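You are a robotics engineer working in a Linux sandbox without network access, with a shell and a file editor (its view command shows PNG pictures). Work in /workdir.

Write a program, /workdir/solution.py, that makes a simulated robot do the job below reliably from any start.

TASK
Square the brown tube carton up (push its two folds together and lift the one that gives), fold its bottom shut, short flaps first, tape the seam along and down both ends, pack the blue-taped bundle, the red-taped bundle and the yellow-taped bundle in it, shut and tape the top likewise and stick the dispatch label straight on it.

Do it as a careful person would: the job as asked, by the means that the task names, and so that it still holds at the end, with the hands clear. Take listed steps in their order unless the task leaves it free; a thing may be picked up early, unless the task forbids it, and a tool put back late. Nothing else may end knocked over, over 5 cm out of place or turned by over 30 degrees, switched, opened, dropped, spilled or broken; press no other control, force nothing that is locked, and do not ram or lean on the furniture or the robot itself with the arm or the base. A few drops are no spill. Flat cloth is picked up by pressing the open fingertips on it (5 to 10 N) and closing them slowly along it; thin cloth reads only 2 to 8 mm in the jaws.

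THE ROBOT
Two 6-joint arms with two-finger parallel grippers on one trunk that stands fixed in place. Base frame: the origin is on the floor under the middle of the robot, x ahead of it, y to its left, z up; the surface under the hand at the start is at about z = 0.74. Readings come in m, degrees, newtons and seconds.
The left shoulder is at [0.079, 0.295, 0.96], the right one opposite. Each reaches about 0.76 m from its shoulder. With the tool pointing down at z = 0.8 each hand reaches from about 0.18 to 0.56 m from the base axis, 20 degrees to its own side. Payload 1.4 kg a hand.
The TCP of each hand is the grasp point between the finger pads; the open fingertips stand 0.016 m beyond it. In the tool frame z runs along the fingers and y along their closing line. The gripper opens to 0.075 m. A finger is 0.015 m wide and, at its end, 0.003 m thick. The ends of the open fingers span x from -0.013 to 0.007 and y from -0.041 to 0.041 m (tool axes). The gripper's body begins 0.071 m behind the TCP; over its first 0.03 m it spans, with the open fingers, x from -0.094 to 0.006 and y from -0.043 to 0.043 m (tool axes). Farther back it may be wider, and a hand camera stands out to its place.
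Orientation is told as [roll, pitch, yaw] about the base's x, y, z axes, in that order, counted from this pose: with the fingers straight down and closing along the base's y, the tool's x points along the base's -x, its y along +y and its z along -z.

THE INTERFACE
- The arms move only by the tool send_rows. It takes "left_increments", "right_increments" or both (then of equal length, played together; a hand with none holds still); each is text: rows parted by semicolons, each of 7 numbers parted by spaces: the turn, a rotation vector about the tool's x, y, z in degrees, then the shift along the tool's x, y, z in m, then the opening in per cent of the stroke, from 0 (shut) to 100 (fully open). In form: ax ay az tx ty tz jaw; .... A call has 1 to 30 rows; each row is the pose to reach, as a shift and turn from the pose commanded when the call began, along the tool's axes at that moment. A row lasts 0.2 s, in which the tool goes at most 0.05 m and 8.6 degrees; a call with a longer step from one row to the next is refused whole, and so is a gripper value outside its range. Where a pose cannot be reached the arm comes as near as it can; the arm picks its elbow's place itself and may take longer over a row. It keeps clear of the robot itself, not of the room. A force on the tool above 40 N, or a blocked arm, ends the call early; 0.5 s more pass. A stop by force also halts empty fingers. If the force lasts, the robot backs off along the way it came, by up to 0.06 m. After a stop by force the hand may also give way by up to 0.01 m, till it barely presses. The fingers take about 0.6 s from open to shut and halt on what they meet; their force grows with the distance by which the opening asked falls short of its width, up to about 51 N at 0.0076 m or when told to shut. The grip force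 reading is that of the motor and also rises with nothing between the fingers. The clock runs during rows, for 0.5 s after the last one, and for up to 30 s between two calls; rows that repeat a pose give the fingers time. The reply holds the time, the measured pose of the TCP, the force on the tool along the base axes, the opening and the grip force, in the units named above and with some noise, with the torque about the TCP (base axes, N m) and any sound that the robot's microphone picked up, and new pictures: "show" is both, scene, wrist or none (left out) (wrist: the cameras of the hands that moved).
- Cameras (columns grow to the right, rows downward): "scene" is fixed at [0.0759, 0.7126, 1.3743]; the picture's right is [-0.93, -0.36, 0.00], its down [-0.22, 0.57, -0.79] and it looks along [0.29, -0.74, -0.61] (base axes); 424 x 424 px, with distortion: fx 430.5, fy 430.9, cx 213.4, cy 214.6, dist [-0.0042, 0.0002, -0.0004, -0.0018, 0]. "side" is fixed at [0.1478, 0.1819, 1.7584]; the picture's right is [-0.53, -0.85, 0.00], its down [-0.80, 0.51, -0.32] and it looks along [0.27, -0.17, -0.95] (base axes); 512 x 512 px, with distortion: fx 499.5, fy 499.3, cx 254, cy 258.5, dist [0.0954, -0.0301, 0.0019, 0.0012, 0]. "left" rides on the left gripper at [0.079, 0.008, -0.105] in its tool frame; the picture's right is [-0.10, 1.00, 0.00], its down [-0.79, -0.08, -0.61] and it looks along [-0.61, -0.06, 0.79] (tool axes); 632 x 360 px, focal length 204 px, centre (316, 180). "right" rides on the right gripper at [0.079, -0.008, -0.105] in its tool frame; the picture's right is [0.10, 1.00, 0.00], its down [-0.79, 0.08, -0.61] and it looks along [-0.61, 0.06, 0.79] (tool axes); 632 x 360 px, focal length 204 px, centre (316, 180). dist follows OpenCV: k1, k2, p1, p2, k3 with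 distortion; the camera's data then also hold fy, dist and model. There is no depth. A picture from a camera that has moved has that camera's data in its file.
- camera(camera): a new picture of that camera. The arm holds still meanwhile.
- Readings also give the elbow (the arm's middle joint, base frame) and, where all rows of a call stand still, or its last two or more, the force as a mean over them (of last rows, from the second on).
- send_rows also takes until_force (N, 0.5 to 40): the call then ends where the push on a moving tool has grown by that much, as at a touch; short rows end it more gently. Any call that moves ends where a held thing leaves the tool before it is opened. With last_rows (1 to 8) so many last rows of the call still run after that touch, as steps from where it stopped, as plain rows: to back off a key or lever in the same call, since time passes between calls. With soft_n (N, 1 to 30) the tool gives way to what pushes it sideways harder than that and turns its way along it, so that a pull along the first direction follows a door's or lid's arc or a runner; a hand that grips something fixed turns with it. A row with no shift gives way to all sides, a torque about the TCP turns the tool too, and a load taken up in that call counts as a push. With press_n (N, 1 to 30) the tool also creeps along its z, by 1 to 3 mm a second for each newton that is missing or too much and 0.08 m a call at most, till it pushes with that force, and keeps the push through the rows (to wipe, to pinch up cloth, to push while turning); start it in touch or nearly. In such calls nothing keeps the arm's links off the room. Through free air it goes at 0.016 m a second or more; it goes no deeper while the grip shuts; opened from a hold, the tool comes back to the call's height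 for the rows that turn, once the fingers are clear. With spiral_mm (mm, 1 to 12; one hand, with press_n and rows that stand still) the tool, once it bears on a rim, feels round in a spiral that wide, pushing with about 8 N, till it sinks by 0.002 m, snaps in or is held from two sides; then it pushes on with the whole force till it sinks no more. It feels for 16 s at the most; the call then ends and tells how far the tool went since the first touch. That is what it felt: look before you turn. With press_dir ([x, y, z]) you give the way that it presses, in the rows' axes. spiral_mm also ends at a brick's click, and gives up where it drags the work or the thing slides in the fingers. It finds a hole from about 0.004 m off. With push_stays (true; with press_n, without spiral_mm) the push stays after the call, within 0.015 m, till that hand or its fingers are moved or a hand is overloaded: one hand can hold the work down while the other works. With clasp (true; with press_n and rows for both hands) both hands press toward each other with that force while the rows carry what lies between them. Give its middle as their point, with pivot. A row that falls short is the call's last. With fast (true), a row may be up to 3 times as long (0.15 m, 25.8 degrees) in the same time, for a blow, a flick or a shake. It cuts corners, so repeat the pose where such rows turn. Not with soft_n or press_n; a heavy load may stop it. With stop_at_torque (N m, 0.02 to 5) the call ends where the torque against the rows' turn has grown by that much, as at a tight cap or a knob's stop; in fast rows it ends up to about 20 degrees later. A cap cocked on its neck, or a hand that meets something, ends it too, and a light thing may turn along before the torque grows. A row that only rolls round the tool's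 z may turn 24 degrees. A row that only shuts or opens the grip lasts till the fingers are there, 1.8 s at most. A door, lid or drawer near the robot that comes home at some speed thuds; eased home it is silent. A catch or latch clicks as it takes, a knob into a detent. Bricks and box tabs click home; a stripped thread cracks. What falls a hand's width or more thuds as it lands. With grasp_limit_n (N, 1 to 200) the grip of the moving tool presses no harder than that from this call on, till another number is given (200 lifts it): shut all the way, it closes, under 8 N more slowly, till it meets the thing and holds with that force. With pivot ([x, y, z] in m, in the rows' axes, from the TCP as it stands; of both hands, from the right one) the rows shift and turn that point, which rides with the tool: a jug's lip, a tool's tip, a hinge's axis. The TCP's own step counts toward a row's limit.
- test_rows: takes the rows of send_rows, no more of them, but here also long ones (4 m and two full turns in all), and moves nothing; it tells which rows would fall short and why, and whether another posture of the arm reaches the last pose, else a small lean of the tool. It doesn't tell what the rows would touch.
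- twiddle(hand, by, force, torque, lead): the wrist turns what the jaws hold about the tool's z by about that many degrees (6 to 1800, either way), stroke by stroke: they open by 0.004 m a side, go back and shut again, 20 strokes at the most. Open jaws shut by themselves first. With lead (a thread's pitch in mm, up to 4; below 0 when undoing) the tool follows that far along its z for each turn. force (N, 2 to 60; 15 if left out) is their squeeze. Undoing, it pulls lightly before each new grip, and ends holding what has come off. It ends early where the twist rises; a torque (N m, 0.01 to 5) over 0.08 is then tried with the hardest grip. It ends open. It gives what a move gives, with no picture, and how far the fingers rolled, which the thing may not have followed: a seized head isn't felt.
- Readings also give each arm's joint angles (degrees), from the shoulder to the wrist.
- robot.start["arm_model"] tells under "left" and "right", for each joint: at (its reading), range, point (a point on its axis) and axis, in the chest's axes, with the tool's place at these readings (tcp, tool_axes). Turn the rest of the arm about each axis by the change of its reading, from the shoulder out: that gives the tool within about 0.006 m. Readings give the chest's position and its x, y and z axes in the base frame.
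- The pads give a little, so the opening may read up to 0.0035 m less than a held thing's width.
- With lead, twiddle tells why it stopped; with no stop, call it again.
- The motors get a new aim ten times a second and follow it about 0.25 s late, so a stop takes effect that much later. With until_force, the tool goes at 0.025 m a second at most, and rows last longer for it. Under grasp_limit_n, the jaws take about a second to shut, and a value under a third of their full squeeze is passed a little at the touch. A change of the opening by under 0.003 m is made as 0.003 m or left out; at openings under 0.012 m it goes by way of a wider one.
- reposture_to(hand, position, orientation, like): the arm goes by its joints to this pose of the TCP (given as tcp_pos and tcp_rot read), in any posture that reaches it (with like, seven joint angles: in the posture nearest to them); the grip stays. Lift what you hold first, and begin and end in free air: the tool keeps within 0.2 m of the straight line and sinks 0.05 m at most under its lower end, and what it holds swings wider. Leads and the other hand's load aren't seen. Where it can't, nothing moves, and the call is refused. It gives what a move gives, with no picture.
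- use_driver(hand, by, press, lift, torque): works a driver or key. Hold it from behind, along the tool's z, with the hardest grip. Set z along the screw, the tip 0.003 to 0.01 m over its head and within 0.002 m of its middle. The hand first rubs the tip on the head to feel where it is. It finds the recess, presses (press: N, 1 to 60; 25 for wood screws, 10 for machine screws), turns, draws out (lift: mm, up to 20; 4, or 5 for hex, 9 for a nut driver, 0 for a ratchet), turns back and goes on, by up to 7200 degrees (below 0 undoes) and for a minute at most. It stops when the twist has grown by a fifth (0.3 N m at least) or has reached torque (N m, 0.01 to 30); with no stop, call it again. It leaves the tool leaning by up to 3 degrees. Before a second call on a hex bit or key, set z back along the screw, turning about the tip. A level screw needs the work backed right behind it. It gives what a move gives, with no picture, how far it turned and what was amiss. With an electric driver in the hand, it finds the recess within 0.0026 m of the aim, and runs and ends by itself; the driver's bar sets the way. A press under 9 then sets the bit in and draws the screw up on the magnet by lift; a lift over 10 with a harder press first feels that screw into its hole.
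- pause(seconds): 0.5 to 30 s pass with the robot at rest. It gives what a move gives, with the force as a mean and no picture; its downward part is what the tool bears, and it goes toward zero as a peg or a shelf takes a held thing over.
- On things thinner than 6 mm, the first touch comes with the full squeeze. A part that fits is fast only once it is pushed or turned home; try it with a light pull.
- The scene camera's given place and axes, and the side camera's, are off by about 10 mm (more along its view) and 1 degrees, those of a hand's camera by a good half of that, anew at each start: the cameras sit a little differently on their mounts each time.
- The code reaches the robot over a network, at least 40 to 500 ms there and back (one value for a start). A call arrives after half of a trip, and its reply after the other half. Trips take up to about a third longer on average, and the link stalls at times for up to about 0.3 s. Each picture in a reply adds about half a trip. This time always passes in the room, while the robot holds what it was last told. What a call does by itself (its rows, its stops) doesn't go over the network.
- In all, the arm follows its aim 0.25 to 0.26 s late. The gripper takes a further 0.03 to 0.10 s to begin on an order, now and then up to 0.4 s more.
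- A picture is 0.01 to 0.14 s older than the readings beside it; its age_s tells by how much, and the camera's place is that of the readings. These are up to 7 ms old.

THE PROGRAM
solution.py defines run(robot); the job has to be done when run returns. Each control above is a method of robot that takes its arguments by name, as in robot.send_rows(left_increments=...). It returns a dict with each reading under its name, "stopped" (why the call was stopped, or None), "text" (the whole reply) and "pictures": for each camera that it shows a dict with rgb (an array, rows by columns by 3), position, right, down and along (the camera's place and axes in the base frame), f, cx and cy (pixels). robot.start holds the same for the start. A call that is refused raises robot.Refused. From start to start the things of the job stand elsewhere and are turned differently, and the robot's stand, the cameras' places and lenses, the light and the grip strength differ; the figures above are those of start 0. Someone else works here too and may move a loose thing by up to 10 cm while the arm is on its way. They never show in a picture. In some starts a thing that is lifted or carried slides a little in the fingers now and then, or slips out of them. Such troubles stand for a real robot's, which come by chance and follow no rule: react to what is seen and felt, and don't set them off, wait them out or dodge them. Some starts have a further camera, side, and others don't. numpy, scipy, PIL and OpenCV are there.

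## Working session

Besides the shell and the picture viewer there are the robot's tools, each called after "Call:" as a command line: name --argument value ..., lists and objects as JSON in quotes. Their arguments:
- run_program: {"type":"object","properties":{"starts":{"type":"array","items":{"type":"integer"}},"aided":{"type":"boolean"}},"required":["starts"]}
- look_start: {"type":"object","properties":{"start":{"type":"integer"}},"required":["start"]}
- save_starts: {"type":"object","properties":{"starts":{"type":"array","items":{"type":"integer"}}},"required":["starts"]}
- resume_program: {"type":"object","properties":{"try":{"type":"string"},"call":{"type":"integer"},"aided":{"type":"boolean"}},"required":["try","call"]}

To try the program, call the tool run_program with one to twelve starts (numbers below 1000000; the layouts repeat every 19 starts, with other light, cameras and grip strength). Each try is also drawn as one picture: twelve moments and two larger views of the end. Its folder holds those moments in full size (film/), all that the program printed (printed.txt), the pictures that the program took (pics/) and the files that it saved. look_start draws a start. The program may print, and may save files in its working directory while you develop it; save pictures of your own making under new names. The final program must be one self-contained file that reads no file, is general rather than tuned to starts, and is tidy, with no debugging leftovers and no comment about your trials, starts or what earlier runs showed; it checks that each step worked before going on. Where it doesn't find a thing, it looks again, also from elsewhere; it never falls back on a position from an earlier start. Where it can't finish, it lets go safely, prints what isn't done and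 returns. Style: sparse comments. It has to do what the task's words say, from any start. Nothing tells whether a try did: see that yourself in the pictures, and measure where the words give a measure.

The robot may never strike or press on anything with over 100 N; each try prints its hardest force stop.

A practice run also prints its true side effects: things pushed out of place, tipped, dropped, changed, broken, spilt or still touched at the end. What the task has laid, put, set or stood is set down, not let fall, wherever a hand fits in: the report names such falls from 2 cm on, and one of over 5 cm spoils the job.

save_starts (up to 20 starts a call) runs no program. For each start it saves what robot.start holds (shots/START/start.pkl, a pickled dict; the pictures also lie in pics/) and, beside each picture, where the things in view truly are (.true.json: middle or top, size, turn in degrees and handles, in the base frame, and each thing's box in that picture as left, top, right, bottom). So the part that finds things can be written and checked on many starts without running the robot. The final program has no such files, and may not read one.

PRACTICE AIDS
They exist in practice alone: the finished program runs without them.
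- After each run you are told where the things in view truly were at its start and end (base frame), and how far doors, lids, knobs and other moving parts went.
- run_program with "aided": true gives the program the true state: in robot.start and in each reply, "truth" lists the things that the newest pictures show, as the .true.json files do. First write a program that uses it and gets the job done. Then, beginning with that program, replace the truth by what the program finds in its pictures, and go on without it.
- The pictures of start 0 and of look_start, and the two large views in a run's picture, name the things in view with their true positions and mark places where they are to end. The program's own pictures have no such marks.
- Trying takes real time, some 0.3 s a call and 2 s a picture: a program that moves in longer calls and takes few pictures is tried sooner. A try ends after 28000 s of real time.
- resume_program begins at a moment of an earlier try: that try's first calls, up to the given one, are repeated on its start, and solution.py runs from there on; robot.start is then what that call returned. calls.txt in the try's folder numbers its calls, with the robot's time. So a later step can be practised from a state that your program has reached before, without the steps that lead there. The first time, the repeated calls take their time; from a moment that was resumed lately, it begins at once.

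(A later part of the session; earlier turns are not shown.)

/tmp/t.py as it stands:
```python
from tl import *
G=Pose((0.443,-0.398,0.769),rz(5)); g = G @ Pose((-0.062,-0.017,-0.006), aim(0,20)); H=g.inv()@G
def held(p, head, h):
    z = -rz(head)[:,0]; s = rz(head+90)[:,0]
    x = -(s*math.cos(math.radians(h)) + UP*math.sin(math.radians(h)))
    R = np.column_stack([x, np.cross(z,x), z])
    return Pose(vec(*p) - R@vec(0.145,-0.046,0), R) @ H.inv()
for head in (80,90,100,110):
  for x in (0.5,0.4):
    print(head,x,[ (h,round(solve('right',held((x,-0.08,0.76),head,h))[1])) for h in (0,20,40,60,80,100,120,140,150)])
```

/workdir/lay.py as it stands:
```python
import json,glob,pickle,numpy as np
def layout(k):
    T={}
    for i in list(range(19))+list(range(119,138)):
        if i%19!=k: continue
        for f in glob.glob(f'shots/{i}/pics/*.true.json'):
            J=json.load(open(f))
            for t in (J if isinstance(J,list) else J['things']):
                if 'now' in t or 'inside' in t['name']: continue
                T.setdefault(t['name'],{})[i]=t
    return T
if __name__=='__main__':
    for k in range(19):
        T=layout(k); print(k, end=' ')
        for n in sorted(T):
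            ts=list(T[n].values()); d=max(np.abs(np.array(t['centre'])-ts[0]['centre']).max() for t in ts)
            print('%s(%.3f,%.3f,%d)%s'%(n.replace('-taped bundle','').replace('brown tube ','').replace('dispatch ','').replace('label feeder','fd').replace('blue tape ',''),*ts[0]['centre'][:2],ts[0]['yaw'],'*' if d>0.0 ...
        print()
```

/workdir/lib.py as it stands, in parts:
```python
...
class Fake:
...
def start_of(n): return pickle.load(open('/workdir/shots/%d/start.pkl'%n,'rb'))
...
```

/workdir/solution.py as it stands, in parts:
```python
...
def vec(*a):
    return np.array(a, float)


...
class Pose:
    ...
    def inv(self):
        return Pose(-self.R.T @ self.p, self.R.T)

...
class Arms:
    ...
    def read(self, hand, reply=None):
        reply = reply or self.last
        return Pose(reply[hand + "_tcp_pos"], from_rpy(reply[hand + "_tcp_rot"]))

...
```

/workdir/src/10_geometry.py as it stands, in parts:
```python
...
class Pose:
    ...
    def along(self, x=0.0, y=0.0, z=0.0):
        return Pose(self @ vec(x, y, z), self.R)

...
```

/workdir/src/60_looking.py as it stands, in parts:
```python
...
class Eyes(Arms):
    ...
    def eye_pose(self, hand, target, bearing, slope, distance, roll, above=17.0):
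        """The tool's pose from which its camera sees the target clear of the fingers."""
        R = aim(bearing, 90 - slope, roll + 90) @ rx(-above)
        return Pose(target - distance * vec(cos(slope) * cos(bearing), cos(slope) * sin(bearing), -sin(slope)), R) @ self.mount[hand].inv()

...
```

```bash
cd /workdir && cat src/30_motion.py src/40_sight.py
```

```text
# ---------------------------------------------------------------- motion

class Arms:
    """Moves the arms in true coordinates: the joints' offsets are taken off orders and put on readings."""

    def __init__(self, robot):
        self.robot, self.reply = robot, robot.start
        self.offset = {hand: np.zeros(6) for hand in HANDS}
        self.told = {hand: self.reading(hand) for hand in HANDS}
        self.jaw = {hand: min(100.0, 100 * self.width(hand) / STROKE) for hand in HANDS}
        self.held = {hand: NOTHING for hand in HANDS}
        self.adrift = set(HANDS)
        self.boxes = {"trunk": TRUNK}
        self.heard = ""

    def reading(self, hand):
        R = Rotation.from_euler("xyz", self.reply[hand + "_tcp_rot"], degrees=True).as_matrix()
        return Pose(self.reply[hand + "_tcp_pos"], R @ DOWN)

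    def width(self, hand):
        return self.reply[hand + "_width"]

    def true_joints(self, hand, pose):
        q = solve(hand, pose)[0] + self.offset[hand]
        return q + sag(hand, q)

    def order(self, hand, pose):
        q = solve(hand, pose)[0]
        return tool_at(hand, np.clip(q - sag(hand, q) - self.offset[hand], LOW + 0.5, HIGH - 0.5))

    def tool(self, hand):
        return tool_at(hand, self.true_joints(hand, self.reading(hand)))

    def aimed(self, hand):
        return tool_at(hand, self.true_joints(hand, self.told[hand]))

    def felt(self, hand, point=TIP):
        """The force with which that point of the tool pushes, from how far the joints give."""
        q = self.true_joints(hand, self.reading(hand))
        give = (self.true_joints(hand, self.told[hand]) - q) / LAG_SPREAD
        return np.linalg.lstsq(levers(hand, q, point) / (STIFFNESS * LAG_SPREAD)[:, None], give, rcond=None)[0]

    def stance(self, hand, pose=None, jaw=0.0, held=NOTHING):
        if pose is None:
            return Stance(hand, self.true_joints(hand, self.reading(hand)), self.jaw[hand], self.held[hand])
        q, reach = solve(hand, pose)
        return Stance(hand, q, jaw, held, reach)

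    def ease(self, *stances, touch=(), avoid=(), without=()):
        """The least gap in mm, where a degree to a joint's limit counts as three; the fingers may touch some boxes."""
        boxes = [box for name, group in self.boxes.items() if name not in without for box in group]
        scores = [stances[0].apart(stances[1])] if len(stances) > 1 else []
        for s in stances:
            q = s.q - self.offset[s.hand]
            scores += [3 * np.minimum(q - LOW, HIGH - q).min(-1), 1500 * s.reach]
            scores += [s.gap(box) for box in (*boxes, *avoid)] + [s.gap(box, FINGERS) for box in (TABLE_TOP, *touch)]
        return np.min(np.broadcast_arrays(*scores), 0)

    def send(self, rows, **options):
        count = len(next(iter(rows.values())))
        for first in range(0, count, 30):
            parts, texts = {hand: todo[first:first + 30] for hand, todo in rows.items()}, {}
            for hand, part in parts.items():
                steps = self.told[hand].inv() @ stacked([pose for pose, _ in part])
                texts[hand + "_increments"] = ";".join("%.3f %.3f %.3f %.5f %.5f %.5f %.1f" % (*turn, *shift, jaw)
                                                       for turn, shift, (_, jaw) in zip(rotvec(steps.R), steps.p, part))
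            self.reply = self.robot.send_rows(**texts, **options)
            self.heard += "".join(line for line in self.reply["text"].splitlines() if line.startswith("heard"))
            for hand, part in parts.items():
                self.told[hand], self.jaw[hand] = part[-1]
            if self.reply["stopped"] or "out of reach" in self.reply["text"]:
                self.told.update({hand: self.reading(hand) for hand in rows})
                self.adrift.update(rows)
                raise Trouble("a move was cut short (%s)" % (self.reply["stopped"] or "out of reach"))

    def move(self, speed=0.1, turn=30.0, jaw=None, **paths):
        """The hands pass their poses in step."""
        paths = {hand: [self.told[hand]] + [self.order(hand, p) for part in (path if isinstance(path, list) else [path])
                                            for p in part.listed()] for hand, path in paths.items()}
        rows = {hand: [] for hand in paths}
        for k in range(1, max(map(len, paths.values()))):
            legs = {hand: (path[min(k, len(path)) - 1], path[min(k, len(path) - 1)]) for hand, path in paths.items()}
            far, turned = np.max([a.gap(b) for a, b in legs.values()], 0)
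            count = max(1, math.ceil(5 * max(far / speed, turned / turn)))
            for hand, (a, b) in legs.items():
                opening = (jaw or {}).get(hand, self.jaw[hand])
                rows[hand] += [(pose, opening) for pose in a.blend(b, np.arange(1, count + 1) / count).listed()]
        self.send(rows)

    def grip(self, hand, jaw, force=200):
        if jaw != self.jaw[hand]:
            self.send({hand: [(self.told[hand], jaw)]}, grasp_limit_n=force)

    def exact(self, hand, pose, tolerance=0.0012, speed=0.05):
        """Brings the tool to a pose in free air, making up for the joints' friction."""
        goal = solve(hand, pose)[0]
        for _ in range(3):
            todo = goal - self.true_joints(hand, self.reading(hand))
            self.move(speed, **{hand: tool_at(hand, goal + FRICTION_LAG * np.tanh(todo / 0.15))})
            if (np.abs(self.tool(hand).p - pose.p) < tolerance).all():
                break

    def anchor(self, hand):
        """After a stop the commanded pose is known only roughly; an absolute order settles it."""
        try:
            self.reply = self.robot.reposture_to(hand=hand, position=list(self.reply[hand + "_tcp_pos"]),
                                                 orientation=list(self.reply[hand + "_tcp_rot"]),
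                                                 like=list(self.reply[hand + "_joint angles"]))
            self.adrift.discard(hand)
        except self.robot.Refused:
            pass

    def go(self, hand, goal, speed=0.24, without=()):
        """Travels to a pose round whatever is in the way."""
        if hand in self.adrift:
            self.told[hand] = self.reading(hand)
            self.anchor(hand)
        other = self.stance(OTHER[hand])
        boxes = [TABLE_TOP] + [box for name, group in self.boxes.items() if name not in without for box in group]

        def clearance(q):
            s, read = Stance(hand, q, self.jaw[hand], self.held[hand]), q - self.offset[hand]
            return np.min([6 * np.minimum(read - LOW, HIGH - read).min(-1), s.apart(other)] + [s.gap(box) for box in boxes], 0)

        way = route(clearance, self.true_joints(hand, self.told[hand]), solve(hand, goal)[0])
        if way is None:
            raise Trouble("no way for the %s hand" % hand)
        poses = []
        for a, b in zip(way, way[1:]):
            fine = np.linspace(a, b, 21)
            far, turned = 20 * np.max(tool_at(hand, fine[:-1]).gap(tool_at(hand, fine[1:])), 1)
            count = max(1, math.ceil(max(far / 0.19, turned / 33) / speed))
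            poses += [tool_at(hand, np.linspace(a, b, count + 1)[1:]), tool_at(hand, b)]
        self.move(0.245, 42, **{hand: poses[:-1]})


# ---------------------------------------------------------------- sight

CARD_COLOUR = vec(166, 136, 98)
TINTS = {
    "card": lambda r, g, b, s: np.minimum((r - b) / s - 0.055, 0.33 - (r - b) / s) / 0.06,
    "white": lambda r, g, b, s: np.minimum((b - 125) / 50, (0.09 - np.abs(r - b) / s) / 0.03),
    "orange": lambda r, g, b, s: np.minimum((r - b) / s - 0.22, (r - g) / s - 0.085) / 0.05,
    "red": lambda r, g, b, s: np.minimum((r - g) / s - 0.15, 0.11 - (g - b) / s) / 0.06,
    "yellow": lambda r, g, b, s: np.minimum((g - b) / s - 0.14, 0.15 - (r - g) / s) / 0.05,
    "blue": lambda r, g, b, s: ((b - r) / s - 0.13) / 0.08,
}


def slab(pose, low, high):
    return pose @ np.array([(x, y, z) for x in (low[0], high[0]) for y in (low[1], high[1]) for z in (low[2], high[2])])


def drum(pose, radius, low, high, sides=20):
    turns = np.arange(sides) * 360 / sides
    return pose @ np.vstack([vec(radius * cos(turns), radius * sin(turns), z) for z in (low, high)])


def gripper_solids(width):
    """The gripper as its own camera sees it, in tool axes."""
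    finger = np.array([(0.007, -0.002, 0.017), (-0.01, -0.002, 0.017), (0.007, 0.004, 0.017), (0.006, 0.013, -0.02),
                       (0.006, -0.002, -0.07), (0.006, 0.024, -0.058), (0.006, 0.02, -0.072), (-0.055, -0.002, -0.052)])
    return [(finger + vec(0, width / 2, 0)) * vec(1, side, 1) for side in (1, -1)] + [
        slab(Pose(), (-0.09, -0.046, -0.12), (0.007, 0.046, -0.063))]


def pick(image, spots, outside=0.0):
    spots = np.float32(spots)
    return cv2.remap(image, spots[..., 0], spots[..., 1], cv2.INTER_LINEAR, borderValue=outside)


class View:
    """A picture, the place of its camera, and what hides things in it."""

    def __init__(self, camera, picture, readings, widths):
        self.camera, self.raw, self.readings, self.widths = camera, picture["rgb"], readings, widths
        u, _, v = np.linalg.svd(np.column_stack([picture["right"], picture["down"], picture["along"]]))
        self.pose = self.given = Pose(picture["position"], u @ v)
        self.mount = readings[camera].inv() @ self.given if camera in HANDS else None
        self.focal = vec(picture["f"], picture.get("fy", picture["f"]))
        self.centre = vec(picture["cx"], picture["cy"]) - 0.5
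        self.dist = picture.get("dist")
        self.size = self.raw.shape[:2]

    def develop(self, gain, balls, boxes, solids):
        self.rgb, self.tints = np.float32(self.raw * gain), {}
        rows, columns = np.mgrid[1.5:self.size[0]:4, 1.5:self.size[1]:4]
        rays = unit(vec((columns - self.centre[0]) / self.focal[0], (rows - self.centre[1]) / self.focal[1], 1)) @ self.pose.R.T
        offsets = balls[:, :3] - self.pose.p
        along = rays @ offsets.T
        front = np.where((along > 0) & (norm(offsets) ** 2 - along ** 2 < balls[:, 3] ** 2), along, 9).min(-1)
        for box in boxes:
            front = np.minimum(front, box.hit(self.pose.p, rays))
        front[self.paint(solids, 4) > 0] = 0
        self.front = cv2.erode(np.float32(front), np.ones((3, 3), np.uint8))

    def project(self, points, pose=None):
        pose = pose or self.pose
        local = (points - pose.p) @ pose.R
        xy = local[..., :2] / np.maximum(local[..., 2:], 0.005)
        if self.dist is not None:
            k1, k2, p1, p2, k3 = self.dist
            x, y = xy[..., 0], xy[..., 1]
            r = np.minimum(x * x + y * y, 0.7)
            grow = 1 + r * (k1 + r * (k2 + r * k3))
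            xy = vec(x * grow + 2 * p1 * x * y + p2 * (r + 2 * x * x), y * grow + p1 * (r + 2 * y * y) + 2 * p2 * x * y)
        return xy * self.focal + self.centre

    def depth(self, points):
        return (points - self.pose.p) @ self.pose.R[:, 2]

    def sees(self, points):
        spots = self.project(points)
        inside = ((spots > 3) & (spots < vec(*self.size[::-1]) - 4)).all(-1) & (self.depth(points) > 0.02)
        cells = np.where(inside[..., None], spots // 4, 0).astype(int)
        return inside & (norm(points - self.pose.p) < self.front[cells[..., 1], cells[..., 0]] + 0.01)

    def paint(self, solids, shrink=1):
        mask = np.zeros([math.ceil((n - (shrink - 1) / 2) / shrink) for n in self.size], np.uint8)
        for solid in solids:
            depth = self.depth(solid) - 0.01
            if (depth < 0).any():
                cuts = [a + (b - a) * da / (da - db) for a, da in zip(solid, depth) for b, db in zip(solid, depth) if da > 0 > db]
                solid = np.array([*solid[depth > 0], *cuts])
            if len(solid):
                spots = (self.project(solid) + 0.5) / shrink - 0.5
                cv2.fillConvexPoly(mask, cv2.convexHull(np.int32(spots * 16)), 1, shift=4)
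        return mask

    def tint(self, colour):
        """For each pixel, how surely it has that colour."""
        if colour not in self.tints:
            r, g, b = np.moveaxis(cv2.GaussianBlur(self.rgb, (0, 0), 0.7), -1, 0)
            self.tints[colour] = np.float32(np.clip(TINTS[colour](r, g, b, r + g + b + 30), 0, 1))
        return self.tints[colour]


def evidence(views, colour, points):
    """For an array of points, from -1 to 1: how surely the cameras see that colour there."""
    total = weights = 0
    for view in views:
        rays = points - view.pose.p
        weight = view.sees(points) * np.abs(rays[..., 2]) / norm(rays) ** 3
        total = total + weight * (2 * pick(view.tint(colour), view.project(points)) - 1)
        weights = weights + weight
    return total / (weights + 0.05)


CELL = 0.005
PLAN = vec(*np.meshgrid(np.arange(0, 1.0, CELL), np.arange(-0.85, 0.85, CELL), indexing="ij"), 0)


def find(views, probes, yaws, allowed=True):
    """The place on the table, and its score, where some probes (colour, x, y, z, weight) fit best."""
    pad, (rows, columns) = 80, PLAN.shape[:2]
    maps = {key: np.pad(np.float32(evidence(views, key[0], PLAN + UP * (TABLE + key[1]))), pad)
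            for key in {(colour, z) for colour, _, _, z, _ in probes}}
    best = (-np.inf, None)
    for yaw in yaws:
        total = np.where(allowed, np.zeros((rows, columns), np.float32), -np.inf)
        for colour, x, y, z, weight in probes:
            i, j = np.round(rz(yaw)[:2, :2] @ (x, y) / CELL).astype(int) + pad
            total += weight * maps[colour, z][i:i + rows, j:j + columns]
        total = cv2.blur(np.maximum(total, -1000), (3, 3))
        if total.max() > best[0]:
            best = total.max(), (*PLAN[np.unravel_index(total.argmax(), total.shape)][:2], yaw)
    return np.array(best[1]), best[0] / sum(abs(probe[4]) for probe in probes)


def outline(view, solids, step=4.0):
    """Points on the outline of some convex solids: two corners, the share between them, and the outward normal."""
    first, found = 0, []
    for solid in solids:
        spots = view.project(solid)
        if (view.depth(solid) > 0.02).all():
            hull = cv2.convexHull(np.float32(spots), returnPoints=False).ravel()
            for i, j in zip(hull, np.roll(hull, -1)):
                along = spots[j] - spots[i]
                length = math.hypot(*along)
                count = min(int(length / step + 0.6), 100)
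                found += [(first + i, first + j, (k + 0.5) / count, along[1] / length, -along[0] / length) for k in range(count)]
        first += len(solid)
    found = np.array(found).reshape(-1, 5)
    if not len(found):
        return found
    points = between(np.vstack(solids), found)
    covered = pick(view.paint(solids), (view.project(points) + 2.5 * found[:, 3:])[None])[0] > 0
    return found[view.sees(points) & ~covered]


def between(corners, samples):
    a, b = corners[samples[:, 0].astype(int)], corners[samples[:, 1].astype(int)]
    return a + samples[:, 2:3] * (b - a)


def seek(view, colour, spots, normals, reach):
    """How far along each normal the colour ends, and how clearly."""
    t = np.arange(-reach - 3, reach + 3.01, 0.5)
    profile = pick(view.tint(colour), spots[:, None] + t[:, None] * normals[:, None], np.nan)
    side = 6 if reach > 5 else 4
    step = np.nan_to_num(cv2.filter2D(profile, -1, np.float32([[1] * side + [0] + [-1] * side]) / side)[:, 6:-6])
    best = (step * (1 - 0.3 * (t[6:-6] / reach) ** 2)).argmax(1)
    shift, clear = t[6:-6][best], step[np.arange(len(best)), best]
    t = np.arange(-2.5, 2.51, 0.5)
    colours = pick(view.rgb, spots[:, None] + (shift[:, None] + t)[..., None] * normals[:, None])
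    inner, outer = colours[:, :2].mean(1), colours[:, -2:].mean(1)
    share = np.einsum("ntc,nc->nt", colours - outer[:, None], inner - outer) / (((inner - outer) ** 2).sum(1)[:, None] + 1)
    return shift + 0.5 * (np.clip(share, 0, 1).sum(1) - len(t) / 2), clear


def adjust(model, start, spread, views, reaches=(16, 8, 4, 3), cameras=None, usual=None):
    """Fits a model's outlines to pictures. model(values) gives (colour, solids) pairs, cameras(values) the views' poses."""
    spread = np.array(spread, float)
    start, x = (np.array(start, float), np.zeros(len(start))) if usual is None else (usual, (start - usual) / spread)
    poses_at = lambda x: cameras(start + x * spread) if cameras else [view.pose for view in views]
    for reach in reaches:
        marks, tried = [], np.zeros(len(views))
        shapes = model(start + x * spread)
        for k, (view, pose) in enumerate(zip(views, poses_at(x))):
            view.pose = pose
            for n, (colour, solids) in enumerate(shapes):
                samples = outline(view, solids)
                if len(samples):
                    spots = view.project(between(np.vstack(solids), samples))
                    shift, clear = seek(view, colour, spots, samples[:, 3:], reach)
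                    marks.append((k, n, samples[clear > 0.4], ((spots * samples[:, 3:]).sum(1) + shift)[clear > 0.4]))
                    tried[k] += len(samples)

        def misses(x):
            corners, poses = [np.vstack(solids) for _, solids in model(start + x * spread)], poses_at(x)
            return np.concatenate([np.zeros(0)] + [(views[k].project(between(corners[n], samples), poses[k]) * samples[:, 3:]).sum(1)
                                                   - edge for k, n, samples, edge in marks])

        miss = misses(x)
        slope = np.column_stack([(misses(x + d) - miss) / 0.001 for d in 0.001 * np.eye(len(x))])
        change = np.zeros(len(x))
        for scale in np.geomspace(reach, max(reach / 6, 1.0), 8):
            weight = 1 / (1 + ((miss + slope @ change) / scale) ** 2) ** 2 / (3 * scale) ** 2
            normal = slope.T @ (slope * weight[:, None]) + np.eye(len(x))
            change = -np.linalg.solve(normal, slope.T @ (weight * miss) + x)
        x = x + change
    owners = np.array([k for k, _, samples, _ in marks for _ in samples], int)
    matched = np.bincount(owners[np.abs(misses(x)) < 2.5], minlength=len(views))
    return SimpleNamespace(values=start + x * spread, doubt=np.sqrt(np.diag(np.linalg.inv(normal))) * spread,
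                           matched=matched.sum(), share=matched.sum() / max(tried.sum(), 1), shares=(matched + 3) / (tried + 4))


def overlap(views, colour, solids):
    """How much more of a model's silhouette lies on its colour than off it."""
    total = 0.0
    for view in views:
        shown = view.front > norm(np.vstack(solids).mean(0) - view.pose.p)
        total += ((2 * view.tint(colour)[1::4, 1::4][:len(shown), :shown.shape[1]] - 1) * shown * view.paint(solids, 4)).sum()
    return total
```

```bash
cd /workdir && cat src/50_things.py src/60_looking.py dev/dev.py dev/survey.py lib.py t.py mk.sh
```

```text
# ---------------------------------------------------------------- the things

CARD = 0.0036
LENGTH, WIDTH, DEPTH = 0.24, 0.16, 0.101
HALF = ((LENGTH + CARD) / 2, (WIDTH + CARD) / 2)
FLAP, SLOT = 0.08, 0.004
SHUT_HEIGHT = DEPTH + CARD
OPEN, SHUT = (0, 0, 0, 0), (90, 90, 90, 90)


class Carton:
    """The frame is in the middle of one mouth: x along the seam, z out of it. Sides count round from +x; 0 and 2 are short."""

    def __init__(self, frame, flaps=OPEN, far_flaps=OPEN, corner=90.0):
        self.frame, self.flaps, self.far_flaps, self.corner = frame, flaps, far_flaps, corner

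    def wall(self, k):
        """The middle of a wall's upper edge: x outward, y along the edge."""
        slant = vec(cos(self.corner), sin(self.corner), 0)
        middle, facing = (vec(LENGTH / 2, 0, 0), self.corner - 90) if k % 2 == 0 else (WIDTH / 2 * slant, 90)
        return self.frame @ (Pose(R=rz(180 * (k // 2))) @ Pose(middle, rz(facing)).along(CARD / 2))

    def flap(self, k, angle):
        """A flap's axes: x out of its outer face, z from its hinge to its edge."""
        return self.wall(k).along(z=-CARD * (k % 2 == 0)).turned(ry(-np.asarray(angle)))

    def panels(self):
        for k in range(4):
            half = (WIDTH, LENGTH)[k % 2] / 2
            far = self.wall(k).along(z=-DEPTH + CARD * (k % 2 == 0)).turned(rx(180) @ ry(-self.far_flaps[k]))
            yield self.wall(k), (-CARD / 2, -half, -DEPTH), (CARD / 2, half, 0)
            for pose in (self.flap(k, self.flaps[k]), far):
                yield pose, (-CARD / 2, SLOT - half, 0), (CARD / 2, half - SLOT, FLAP)

    def shapes(self):
        return [("card", [slab(*panel) for panel in self.panels()])]

    def boxes(self):
        """Each wall with the flap that goes on from it at the far end, and the near flaps."""
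        reach = DEPTH + FLAP * (self.far_flaps == OPEN)
        halves = [(WIDTH, LENGTH)[k % 2] / 2 for k in range(4)]
        return [Box(self.wall(k), (-CARD / 2, -half, -reach), (CARD / 2, half, 0)) for k, half in enumerate(halves)] + [
            Box(self.flap(k, self.flaps[k]), (-CARD / 2, SLOT - half, 0), (CARD / 2, half - SLOT, FLAP)) for k, half in enumerate(halves)]

    def bulk(self, above=0.0):
        reach = DEPTH + (FLAP if self.far_flaps == OPEN else CARD / 2)
        return Box(self.frame, (-HALF[0] - CARD / 2, -HALF[1] - CARD / 2, -reach), (HALF[0] + CARD / 2, HALF[1] + CARD / 2, above))


def lying(base, corner):
    """The tube on its side. base is under the middle of the wall that it lies on: x to the rising fold, y to its top end."""
    return Carton(base @ Pose(vec(WIDTH / 2 * cos(corner), -DEPTH / 2, CARD + WIDTH / 2 * sin(corner)), rx(90)), corner=corner)


def row(colour, z, xs, ys, weight=1.0):
    return [(colour, x, y, z, weight) for x in np.atleast_1d(xs) for y in np.atleast_1d(ys)]


def ring(colour, z, x, y, radius, count):
    return [(colour, x + radius * cos(a), y + radius * sin(a), z, 1.0) for a in np.arange(count) * 360 / count]


FLAT = SimpleNamespace(
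    name="carton", yaws=np.arange(-165, -14, 3), least=0.45,
    probes=row("card", 0.008, np.linspace(-0.105, 0.265, 7), (-0.112, 0, 0.112)) + row("card", 0.008, (-0.105, 0.265), (-0.055, 0.055))
    + row("card", 0.008, np.linspace(-0.1, 0.26, 6), (-0.15, 0.15), -1) + row("card", 0.008, (-0.14, 0.3), (-0.1, -0.03, 0.03, 0.1), -1),
    shapes=lambda at: lying(at, 2).shapes(),
    boxes=lambda at: [Box(at, (-0.124, -0.131, 0), (0.284, 0.131, 0.013))])

BAND, BUNDLE_HALF = 0.06, vec(0.11, 0.019, 0.0175)


def bundle(colour):
    return SimpleNamespace(
        name=colour + " bundle", yaws=np.arange(-90, 90, 5), least=0.45,
        probes=row(colour, 0.025, (-BAND - 0.005, -BAND + 0.005, BAND - 0.005, BAND + 0.005), (-0.006, 0.006))
        + row(colour, 0.025, (-0.1, -0.02, 0.02, 0.1), 0, -1),
        shapes=lambda at: [(colour, [drum(at @ Pose((x, 0, 0.0175), ry(90)), 0.0188, -0.0125, 0.0125, 12) for x in (-BAND, BAND)])],
        boxes=lambda at: [Box(at.along(z=BUNDLE_HALF[2]), -BUNDLE_HALF, BUNDLE_HALF)])


BUNDLES = [bundle(colour) for colour in ("blue", "red", "yellow")]

# The tape gun lies on its side, its nose toward +x.
ROLL, ROLLER, GUN_MIDDLE = vec(0.03, 0.005, 0), vec(0.145, -0.046, 0), 0.029
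GUN = SimpleNamespace(
    name="tape gun", yaws=np.arange(-180, 180, 5), least=0.4,
    probes=ring("orange", 0.053, *ROLL[:2], 0.048, 8) + ring("blue", 0.053, *ROLL[:2], 0.024, 4)
    + row("blue", 0.035, np.linspace(-0.14, -0.05, 6), -0.017) + row("blue", 0.035, (-0.12, -0.07), (-0.055, 0.02), -1),
    shapes=lambda at: [("orange", [drum(at.along(*ROLL), 0.0575, 0.005, 0.053)]),
                       ("blue", [drum(at.along(*ROLL), 0.037, 0.05, 0.054)]),
                       ("blue", [slab(at, (-0.1535, -0.028, 0.012), (-0.03, -0.006, 0.046))])],
    boxes=lambda at: [Box(at, (-0.155, -0.03, 0), (-0.03, -0.004, 0.048)), Box(at, (-0.035, -0.055, 0), (0.09, 0.064, 0.058)),
                      Box(at, (0.09, -0.063, 0), (0.157, -0.01, 0.056))])

# The label lies on its feeder and overhangs it toward -x.
LABEL_HALF, LABEL_HEIGHT = (0.057, 0.038), 0.0752
LABEL = SimpleNamespace(
    name="label", yaws=np.arange(-60, 91, 5), least=0.35,
    probes=row("white", LABEL_HEIGHT, (-0.048, -0.015, 0.015, 0.048), (-0.03, 0.03))
    + row("white", LABEL_HEIGHT, (-0.04, 0, 0.04), (-0.05, 0.05), -1) + row("white", LABEL_HEIGHT, (-0.07, 0.07), (-0.02, 0.02), -1),
    shapes=lambda at: [("white", [slab(at, (-LABEL_HALF[0], -LABEL_HALF[1], LABEL_HEIGHT), (*LABEL_HALF, LABEL_HEIGHT + 0.0001))])],
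    boxes=lambda at: [Box(at, (-0.036, -0.06, 0), (0.086, 0.06, 0.076)), Box(at, (-0.057, -0.038, 0.072), (0, 0.038, 0.078))])

# The leaflet leans back toward +x from the middle of its foot.
LEANING = 27.0
LEAFLET = SimpleNamespace(
    name="leaflet", yaws=np.arange(-30, 76, 3), least=0.3,
    probes=[probe for z in (0.02, 0.12, 0.24) for x in [z * sin(LEANING) / cos(LEANING)] for probe in
            row("white", z, x, np.linspace(-0.195, 0.195, 7)) + row("white", z, x, (-0.235, 0.235), -1)]
    + row("white", 0.02, -0.035, np.linspace(-0.195, 0.195, 7), -1),
    shapes=lambda at: [("white", [slab(at.turned(ry(LEANING)), (0, -0.21, 0), (0.0001, 0.21, 0.297))])],
    boxes=lambda at: [Box(at.turned(ry(LEANING)), (0, -0.21, -0.05), (0.25, 0.21, 0.297))])


# ---------------------------------------------------------------- looking

NEAR_ZONE = [Box(Pose(), (-1, -1, 0), (2, 1, 0.86)), Box(Pose(), (0.49, -1, 0), (2, 1, 2)),
             Box(Pose(), (-1, 0.5, 0), (2, 1, 2)), Box(Pose(), (-1, -1, 0), (2, -0.56, 2))]
OFFSET_SPREAD = vec(1, 1, 1, 3, 3, 3)
MOUNT_SPREAD, STAND_SPREAD = vec(0.004, 0.004, 0.004, 0.6, 0.6, 0.6), vec(0.008, 0.008, 0.015, 1, 1, 1)


class Eyes(Arms):
    def __init__(self, robot):
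        super().__init__(robot)
        self.cameras = list(robot.start["pictures"])
        self.fixed = [camera for camera in self.cameras if camera not in HANDS]
        self.fix = {camera: np.zeros(6) for camera in self.cameras}
        self.gain = {camera: np.ones(3) for camera in self.cameras}
        self.first_views = [self.view(camera, picture) for camera, picture in robot.start["pictures"].items()]
        self.mount = {view.camera: view.mount for view in self.first_views}
        self.at = {}

    def view(self, camera, picture):
        view = View(camera, picture, {hand: self.reading(hand) for hand in HANDS}, {hand: self.width(hand) for hand in HANDS})
        return self.develop(view)

    def develop(self, view):
        balls, solids = [], []
        view.pose = view.given @ nudge(self.fix[view.camera])
        for hand in HANDS:
            q = self.true_joints(hand, view.readings[hand])
            arm = Stance(hand, q, 100 * view.widths[hand] / STROKE)
            balls.append(np.column_stack([arm.centres, arm.radii])[GRIPPER + 2 if hand == view.camera else 0:])
            if hand == view.camera:
                view.pose = tool_at(hand, q) @ view.mount @ nudge(self.fix[hand])
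                solids = [view.pose @ (view.mount.inv() @ solid) for solid in gripper_solids(view.widths[hand])]
        view.develop(self.gain[view.camera], np.vstack(balls), TRUNK, solids)
        return view

    def shoot(self, *cameras):
        views = []
        for camera in cameras:
            reply = self.robot.camera(camera=camera)
            self.reply = {**self.reply, **reply}
            views.append(self.view(camera, reply["pictures"][camera]))
        return views

    def eye_pose(self, hand, target, bearing, slope, distance, roll, above=17.0):
        """The tool's pose from which its camera sees the target clear of the fingers."""
        R = aim(bearing, 90 - slope, roll + 90) @ rx(-above)
        return Pose(target - distance * vec(cos(slope) * cos(bearing), cos(slope) * sin(bearing), -sin(slope)), R) @ self.mount[hand].inv()

    def peer(self, hand, target, bearing=None, slope=(35, 60, 89), distance=(0.2, 0.27, 0.5), avoid=()):
        """Takes the hand where its camera sees the target well."""
        here, other = self.true_joints(hand, self.told[hand]), self.stance(OTHER[hand])
        ahead = heading(target - ROOT[hand])

        def score(c):
            arm = self.stance(hand, self.eye_pose(hand, target, c.bearing, c.slope, c.distance, c.roll), self.jaw[hand], self.held[hand])
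            room = np.minimum(self.ease(arm, other, avoid=[TABLE_TOP, *avoid]), 45)
            return room - 0.004 * norm((arm.q - here) * SWEEP)

        c = search(score, 35, bearing=bearing or (ahead - 120, ahead, ahead + 120, 1), slope=slope, distance=distance, roll=(-180, 0, 180, 0))
        if c.ease < 8:
            return False
        self.go(hand, self.eye_pose(hand, target, c.bearing, c.slope, c.distance, c.roll))
        return True

    def note(self, thing, values):
        self.at[thing.name] = spot(*values[:3])
        self.boxes[thing.name] = thing.boxes(self.at[thing.name])

    def spy(self, thing, views, near=None):
        """The thing's place on the table as these views show it, or None."""
        allowed = True if near is None else norm((PLAN - near)[..., :2]) < 0.16
        values, score = find(views, thing.probes, thing.yaws, allowed)
        if score < thing.least:
            return None
        fit = adjust(lambda v: thing.shapes(spot(*v)), values, (0.02, 0.02, 6), views, (8, 4, 3))
        return fit.values if fit.matched > 12 else values

    def sweep(self):
        """Views of the table all round, from close to the robot."""
        for bearing in (0, 40, -40):
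            for hand in HANDS:
                target = ROOT[hand] * vec(1, 0.7, 0) + vec(0.45 * cos(bearing), 0.45 * sin(bearing), TABLE)
                if self.peer(hand, target, slope=(35, 50, 80), distance=(0.3, 0.45, 0.6), avoid=NEAR_ZONE):
                    yield self.shoot(hand, *self.fixed)

    # ------------------------------------------------------------ calibration

    def telling_poses(self, hand, target, count):
        """Postures that look at the target and differ enough to tell each joint's offset from the camera's own."""
        rng = np.random.default_rng(2)
        draws = rng.uniform((-180, 40, 0.22, -180), (180, 88, 0.5, 180), (12000, 4))
        arm = self.stance(hand, self.eye_pose(hand, target, *draws.T), self.jaw[hand])
        q = arm.q[self.ease(arm, self.stance(OTHER[hand]), avoid=NEAR_ZONE) > 15]
        tool, points, axes = forward(hand, q)
        eye = tool @ self.mount[hand]
        shifts = np.radians(np.cross(axes, eye.p[:, None] - points)) @ eye.R / 0.002
        effects = np.concatenate([shifts, axes @ eye.R / 0.4], -1) * OFFSET_SPREAD[:, None]
        effects = np.concatenate([effects, np.tile(np.diag(MOUNT_SPREAD / vec(*[0.002] * 3, *[0.4] * 3)), (len(q), 1, 1))], 1)
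        known, chosen = np.eye(12), []
        for _ in range(min(count, len(q))):
            best = np.linalg.slogdet(known + effects @ flip(effects))[1].argmax()
            known = known + effects[best] @ effects[best].T
            chosen.append(q[best])
        here = self.true_joints(hand, self.told[hand])
        while chosen:
            here = chosen.pop(np.argmin([norm((q - here) * SWEEP) for q in chosen]))
            yield tool_at(hand, here)

    def tune(self, views, things, reaches):
        """Fits the joints' offsets, the cameras' places and the things' places to the views, all at once."""
        places = np.ravel([(*self.at[thing.name].p[:2], self.at[thing.name].yaw) for thing in things])
        begun = np.concatenate([*self.offset.values(), *self.fix.values(), places])
        spread = np.concatenate([OFFSET_SPREAD] * 2 + [MOUNT_SPREAD if camera in HANDS else STAND_SPREAD for camera in self.cameras]
                                + [(0.03, 0.03, 6)] * len(things))
        count = 12 + 6 * len(self.cameras)
        joints = [self.true_joints(v.camera, v.readings[v.camera]) - self.offset[v.camera] if v.mount else None for v in views]

        def cameras(values):
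            parts = values[:count].reshape(-1, 6)
            offset, fix = dict(zip(HANDS, parts)), {camera: nudge(part) for camera, part in zip(self.cameras, parts[2:])}
            return [(tool_at(v.camera, q + offset[v.camera]) @ v.mount if v.mount else v.given) @ fix[v.camera] for v, q in zip(views, joints)]

        def model(values):
            return [shape for thing, place in zip(things, values[count:].reshape(-1, 3)) for shape in thing.shapes(spot(*place))]

        fit = adjust(model, begun, spread, views, reaches, cameras, usual=np.append(np.zeros(count), places))
        parts = fit.values[:count].reshape(-1, 6)
        self.offset, self.fix = dict(zip(HANDS, parts)), dict(zip(self.cameras, parts[2:]))
        for thing, place in zip(things, fit.values[count:].reshape(-1, 3)):
            self.note(thing, place)
        for view in views:
            self.develop(view)
        return fit

    def balance(self, views):
        """Scales each camera's colours so that the carton has its usual colour."""
        points = self.at["carton"] @ vec(*np.meshgrid(np.linspace(-0.08, 0.24, 9), np.linspace(-0.09, 0.09, 6)), 0.009)
        for camera in self.cameras:
            colours = np.vstack([np.zeros((0, 3))] + [pick(v.raw, v.project(points))[v.sees(points)] for v in views if v.camera == camera])
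            if len(colours) > 15:
                self.gain[camera] = CARD_COLOUR / np.median(colours, 0)
        for view in views:
            self.develop(view)

    def calibrate(self):
        """The flat carton serves as the target: its outline from many postures tells where the hands truly are."""
        views, sweep = self.first_views, self.sweep()
        for _ in range(4):
            place, score = find(views, FLAT.probes, FLAT.yaws)
            while score < 0.3:
                views = next(sweep, None)
                if views is None:
                    raise Trouble("the carton is nowhere to be seen")
                place, score = find(views, FLAT.probes, FLAT.yaws)
            self.note(FLAT, place)
            views = []
            for hand in HANDS:
                side = np.sign(ROOT[OTHER[hand]][1])
                self.go(OTHER[hand], Pose((0.27, 0.4 * side, 1.0), aim(15 * side, 10)))
                views += self.shoot(*self.fixed)
                for pose in self.telling_poses(hand, self.at["carton"] @ vec(0.08, 0, 0), 9):
                    self.go(hand, pose)
                    views += self.shoot(hand)
            views += self.shoot(*self.fixed)
            self.note(FLAT, find(views, FLAT.probes, FLAT.yaws)[0])
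            self.tune(views, [FLAT], (32, 20, 10))
            self.balance(views)
            fit = self.tune(views, [FLAT], (10, 5, 3))
            if (fit.shares > 0.5).mean() > 0.85:
                return views
            views = views[-6:]
        raise Trouble("the cameras' pictures of the carton do not agree")

    def survey(self):
        self.boxes["near zone"] = NEAR_ZONE
        views, sweep = self.calibrate(), self.sweep()
        things = [*BUNDLES, GUN, LABEL, LEAFLET]
        while True:
            for thing in things:
                place = None if thing.name in self.at else self.spy(thing, views)
                if place is not None:
                    self.note(thing, place)
            missing = [thing.name for thing in things if thing.name not in self.at]
            more = next(sweep, None) if missing else None
            if more is None:
                break
            views += more
        if set(missing) - {"leaflet"}:
            raise Trouble("not found: " + ", ".join(missing))
        del self.boxes["near zone"]
        return views


# ======================= development aids
import pickle, time, sys, zlib, base64
np.set_printoptions(precision=3, suppress=True, linewidth=200)
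TRUTH = {}
STD = ("time_s", "left_", "right_", "chest ", "left joints allow", "right joints allow", "stops so far", "taken")
class Spy:
    def __init__(self, robot, n=0):
        self.r = robot; self.start = robot.start; self.Refused = robot.Refused; self.n = n; self.t = 0; self.eat(robot.start)
    def eat(self, r):
        t = r.get("truth") or []
        if isinstance(t, dict): t = t.get("things", t)
        for x in t: TRUTH[x["name"]] = dict(x, n=self.n)
        self.t = r.get("time_s", self.t)
    def __getattr__(self, name):
        f = getattr(self.r, name)
        def g(**kw):
            self.n += 1
            try: r = f(**kw)
            except self.Refused as e: log("   <%d %s> REFUSED %s" % (self.n, name, e)); raise
            self.eat(r)
            extra = [l for l in r["text"].split("\n") if l and not l.startswith(STD)]
            if extra: log("   <%d %s> %s" % (self.n, name, " | ".join(extra)[:300]))
            return r
        return g
def log(*a):
    with open("log.txt", "a") as f: print(*a, file=f)
def show(P):
    return "(%.4f %.4f %.4f|%.1f)" % (*P.p, P.yaw)
def state_of(job):
    return {k: v for k, v in job.__dict__.items() if k not in ("robot", "reply", "first_views", "views")}
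def plain(views):
    return [{k: v for k, v in view.__dict__.items() if k not in ("rgb", "tints", "front")} for view in views]
def pack(o):
    if isinstance(o, (Pose, Box)) or type(o).__name__ in ("Carton",): return ("@", type(o).__name__, pack(o.__dict__))
    if isinstance(o, dict): return {k: pack(v) for k, v in o.items()}
    if isinstance(o, list): return [pack(v) for v in o]
    return o
def unpack(o):
    if isinstance(o, tuple) and len(o) == 3 and isinstance(o[0], str) and o[0] == "@":
        x = object.__new__(globals()[o[1]]); x.__dict__.update(unpack(o[2])); return x
    if isinstance(o, dict): return {k: unpack(v) for k, v in o.items()}
    if isinstance(o, list): return [unpack(v) for v in o]
    return o
def save(name, o): pickle.dump(pack(o), open(name, "wb"))
def load(name): return unpack(pickle.load(open(name, "rb")))
def run(robot):
    robot = Spy(robot); job = Eyes(robot); allv = []
    shoot = job.shoot
    def shoot2(*c):
        v = shoot(*c); allv.extend(v); return v
    job.shoot = shoot2
    t = time.process_time()
    try: job.survey()
    except Trouble as e: print("TROUBLE", e)
    finally:
        del job.shoot
        save("survey.pkl", dict(state=state_of(job), views=plain(allv), first=plain(job.first_views), truth=TRUTH, start={k: v for k, v in robot.start.items()}))
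    print(len(allv), robot.n, robot.t, time.process_time() - t)
import glob as _g
for _f in sorted(_g.glob('/workdir/src/*.py'))+['/workdir/dev/dev.py']: exec(compile(open(_f).read(),_f,'exec'))
class Fake:
    class Refused(Exception): pass
    def __init__(self,start): self.start=start
def start_of(n): return pickle.load(open('/workdir/shots/%d/start.pkl'%n,'rb'))
def draw(v,shapes,name='',dim=True):
    im=np.uint8(np.clip(v.rgb[...,::-1],0,255)).copy()
    if dim:
        m=cv2.resize(np.uint8(v.front<3),None,fx=4,fy=4,interpolation=cv2.INTER_NEAREST)[:im.shape[0],:im.shape[1]]
        im[:m.shape[0],:m.shape[1]][(m-cv2.erode(m,np.ones((3,3),np.uint8)))>0]=(255,0,255)
    for col,sol in shapes:
        s=outline(v,sol)
        if len(s):
            for p in v.project(between(np.vstack(sol),s)): cv2.circle(im,tuple(np.round(p).astype(int)),1,(0,255,0),-1)
    cv2.putText(im,name,(5,15),0,0.5,(0,255,255)); return im
def sheet(ims,cols,out='/workdir/v/m.png',scale=1):
    H=max(i.shape[0] for i in ims); W=max(i.shape[1] for i in ims); ims=[np.pad(i,((0,H-i.shape[0]),(0,W-i.shape[1]),(0,0))) for i in ims]
    ims+=[ims[0]*0]*(-len(ims)%cols); cv2.imwrite(out,cv2.resize(np.vstack([np.hstack(ims[i:i+cols]) for i in range(0,len(ims),cols)]),None,fx=scale,fy=scale,interpolation=cv2.INTER_AREA))
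from lib import *
from lay import layout
ims=[]
for n in list(range(19))+list(range(119,138)):
    t=time.time(); job=Eyes(Fake(start_of(n))); place,score=find(job.first_views,FLAT.probes,FLAT.yaws); c=list(layout(n%19)['brown tube carton'].values())[0]
    job.note(FLAT,place); k=[len(list(job.telling_poses(h,job.at['carton']@vec(0.08,0,0),9))) for h in HANDS] if n<19 else ''
    print(n,'%.2f'%score,((place-[*c['centre'][:2],c['yaw']])*[1000,1000,1]).round(),k,'%.1f'%(time.time()-t),end=' | ' if n%3 else '\n')
    if n in (3,9): ims+=[draw(v,FLAT.shapes(spot(*place))) for v in job.first_views[:3]]
sheet(ims,3,scale=0.8)
#!/bin/bash
cd /workdir; cat src/*.py "$@" > solution.py; python3 -m py_compile solution.py
```

```bash
cd /workdir && python3 - <<'E'
s=open('src/60_looking.py').read()
s=s.replace("return Pose(target - distance * vec(cos(slope) * cos(bearing), cos(slope) * sin(bearing), -sin(slope)), R) @ self.mount[hand].inv()",
"return Pose(target, R).along(0, -distance * sin(-above) * -1, -distance * cos(above)) @ self.mount[hand].inv()")
open('src/60_looking.py','w').write(s)
E
cat > t0.py <<'E'
from lib import *
job=Eyes(Fake(start_of(0)))
T=vec(0.4,0,0.74)
for b,s,r in((0,60,0),(30,50,0),(0,60,90)):
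    P=job.eye_pose('left',T,b,s,0.3,r); E=P@job.mount['left']; print(E.p, E.inv()@T, E.R[:,2], P.R[:,2], E.R[:,0])
E
python3 t0.py; python3 lay.py
```

```text
[ 0.13  -0.     0.872] [-0.     0.088  0.287] [ 0.731 -0.    -0.682] [ 0.161 -0.001 -0.987] [-0.  1.  0.]
[ 0.15  -0.144  0.823] [-0.     0.088  0.287] [ 0.726  0.419 -0.545] [ 0.286  0.164 -0.944] [-0.5    0.866  0.   ]
[0.276 0.168 0.955] [0.    0.088 0.287] [ 0.478 -0.292 -0.828] [ 0.467  0.354 -0.81 ] [0.866 0.    0.5  ]
0 blue(0.341,0.131,-95) carton(0.345,-0.054,-101) label(0.518,-0.234,-88) fd(0.543,-0.233,-88) leaflet(0.652,0.084,-92) red(0.407,0.256,-101) yellow(0.415,0.342,91) 
1 gun(0.393,-0.548,5) blue(0.366,0.041,-94) carton(0.331,-0.141,-77) label(0.587,-0.348,-93) fd(0.613,-0.349,-93) red(0.408,0.126,-92) yellow(0.420,0.266,133) 
2 ball bearing(0.045,0.450,-180) gun(0.393,-0.598,5) blue(0.552,-0.115,7) carton(0.389,-0.238,-90) label(0.560,-0.427,-106) fd(0.585,-0.434,-106) red(0.377,0.029,-84) yellow(0.332,0.158,-116) 
3 blue(0.378,0.347,-43) carton(0.482,0.205,-42) label(0.759,0.217,-45) leaflet(0.601,0.538,-47) red(0.323,0.437,-38) yellow(0.235,0.526,-31) 
4 gun(0.443,-0.398,5) blue(0.445,0.186,-94) carton(0.343,-0.011,-71) label(0.705,-0.185,-101) red(0.477,0.265,-89) yellow(0.498,0.382,109) 
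5 gun(0.493,-0.498,5) blue(0.435,0.068,86) carton(0.460,-0.090,-90) label(0.685,-0.300,-90) leaflet(0.000,0.799,0) red(0.426,0.141,-94) yellow(0.574,0.281,-51) 
6 gun(0.393,-0.548,5) blue(0.542,-0.088,177) carton(0.383,-0.091,-94) label(0.641,-0.356,-113) fd(0.665,-0.366,-113) red(0.422,0.100,-81) yellow(0.454,0.200,86) 
7 gun(0.493,-0.498,5) blue(0.547,0.083,-86) carton(0.505,-0.138,-95) label(0.714,-0.306,-117) nylon parts holder(0.072,0.542,180) red(0.535,0.157,-92) slotted rotor(0.072,0.614,0) yellow(0.539,0.310,20) 
8 gun(0.343,-0.398,5) blue(0.514,0.013,179) carton(0.302,0.017,-69) label(0.572,-0.189,-111) leaflet(0.674,0.110,-90) red(0.318,0.242,-58) yellow(0.358,0.366,-95) 
9 gun(0.343,-0.598,5) blue(0.388,-0.020,-97) carton(0.253,-0.202,-90) label(0.524,-0.435,-92) fd(0.550,-0.436,-92) leaflet(0.648,-0.123,-91) red(0.380,0.065,-90) yellow(0.444,0.207,140) 
10 blue(0.360,0.103,-88) carton(0.321,-0.119,-99) label(0.517,-0.321,-99) fd(0.542,-0.325,-99) leaflet(0.610,-0.017,-92) red(0.380,0.165,-90) yellow(0.323,0.317,-22) 
11 blue(0.343,0.336,-46) carton(0.424,0.156,-45) label(0.732,0.166,-45) leaflet(0.611,0.483,-45) red(0.293,0.385,-45) yellow(0.220,0.469,139) 
12 blue(0.517,-0.104,-2) carton(0.259,-0.168,-91) label(0.500,-0.422,-91) fd(0.526,-0.422,-91) leaflet(0.664,-0.102,-92) red(0.270,0.018,76) yellow(0.457,0.207,-115) 
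13 gun(0.343,-0.598,5) blue(0.354,0.005,-93) carton(0.278,-0.198,-98) label(0.520,-0.439,-74) fd(0.545,-0.432,-74) leaflet(0.650,-0.122,-94) red(0.380,0.065,-90) yellow(0.433,0.158,-77) 
14 blue(0.398,0.022,-91) carton(0.292,-0.147,-76) label(0.584,-0.354,-87) fd(0.610,-0.352,-87) leaflet(0.651,0.032,-90) red(0.347,0.113,-91) yellow(0.364,0.231,-56) 
15 ball bearing(0.145,0.550,180) blue(0.570,0.088,103) carton(0.432,-0.115,-73) label(0.679,-0.331,-97) red(0.530,0.165,-90) yellow(0.440,0.263,-94) 
16 ball bearing(0.145,0.430,180)* blue(0.507,0.038,95) carton(0.417,-0.134,-90) label(0.654,-0.363,-109) red(0.532,0.106,-89) yellow(0.550,0.195,77) 
17 blue(0.376,0.097,-97) carton(0.360,-0.090,-90) label(0.585,-0.300,-90) red(0.348,0.184,96) yellow(0.426,0.324,135) 
18 gun(0.343,-0.548,5) blue(0.498,0.016,1) carton(0.362,-0.190,-74) label(0.605,-0.357,-72) fd(0.630,-0.349,-72) red(0.367,0.262,-99) yellow(0.265,0.121,-70) 
```

```bash
cd /workdir && python3 - <<'E'
s=open('src/60_looking.py').read()
s=s.replace("along(0, -distance * sin(-above) * -1, -distance * cos(above))","along(0, distance * sin(above), -distance * cos(above))")
open('src/60_looking.py','w').write(s)
E
python3 t0.py; python3 t.py
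```

```text
[0.25 0.   1.  ] [-0.    -0.088  0.287] [ 0.731 -0.    -0.682] [ 0.161 -0.001 -0.987] [-0.  1.  0.]
[ 0.233 -0.096  0.97 ] [ 0.    -0.088  0.287] [ 0.726  0.419 -0.545] [ 0.286  0.164 -0.944] [-0.5    0.866  0.   ]
[0.25 0.   1.  ] [ 0.    -0.088  0.287] [ 0.478 -0.292 -0.828] [ 0.467  0.354 -0.81 ] [0.866 0.    0.5  ]
0 0.80 [-5. -1.  5.] [9, 9] 0.9
1 0.84 [ 9. -4.  2.] [9, 9] 0.7 | 2 0.75 [-14. -17.   0.] [9, 9] 0.9 | 3 0.73 [ 3. 20. -6.] [9, 9] 0.6
4 0.88 [ 7. -4. -1.] [9, 0] 0.6 | 5 0.86 [-10. -10.   0.] [9, 0] 0.7 | 6 0.85 [2. 6. 1.] [9, 9] 0.6
7 0.75 [  0. -47.   2.] [0, 9] 0.7 | 8 0.77 [-2.  8.  0.] [0, 9] 0.8 | 9 0.62 [ 7. -3.  0.] [9, 9] 0.6
10 0.66 [24.  4. -3.] [9, 9] 0.7 | 11 0.64 [  6. -11.   0.] [9, 9] 0.7 | 12 0.57 [-14.  -7.   1.] [0, 9] 0.7
13 0.60 [17.  8.  8.] [9, 9] 0.7 | 14 0.77 [-12.   2.   1.] [9, 9] 0.8 | 15 0.88 [3. 0. 1.] [9, 0] 0.6
16 0.85 [ 3. 19.  3.] [9, 0] 0.6 | 17 0.97 [  0. -10.   0.] [9, 9] 0.7 | 18 0.88 [ -2. -20.   2.] [9, 9] 0.6
119 0.69 [-5. -5.  0.]  0.2 | 120 0.86 [-13.  16.   4.]  0.2
121 0.66 [15. 13. -4.]  0.2 | 122 0.83 [3. 3. 0.]  0.2 | 123 0.67 [ 2. -3.  0.]  0.2
124 0.57 [24.  4. -3.]  0.2 | 125 0.75 [ 1. -1.  0.]  0.2 | 126 0.67 [-14.  -2.   1.]  0.2
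127 0.54 [-8. 13. -7.]  0.2 | 128 0.73 [-17.   2.   1.]  0.2 | 129 0.71 [ 3. 10. -2.]  0.2
130 0.85 [-2.  9.  0.]  0.2 | 131 0.91 [-10.  -5.   3.]  0.2 | 132 0.62 [  3. -15.  -1.]  0.2
133 0.81 [-15.  -1.   5.]  0.2 | 134 0.88 [9. 6. 2.]  0.2 | 135 0.84 [-14.  -2.   0.]  0.2
136 0.78 [ 3. 10. -3.]  0.2 | 137 0.82 [-8.  6. -1.]  0.2 | 
```

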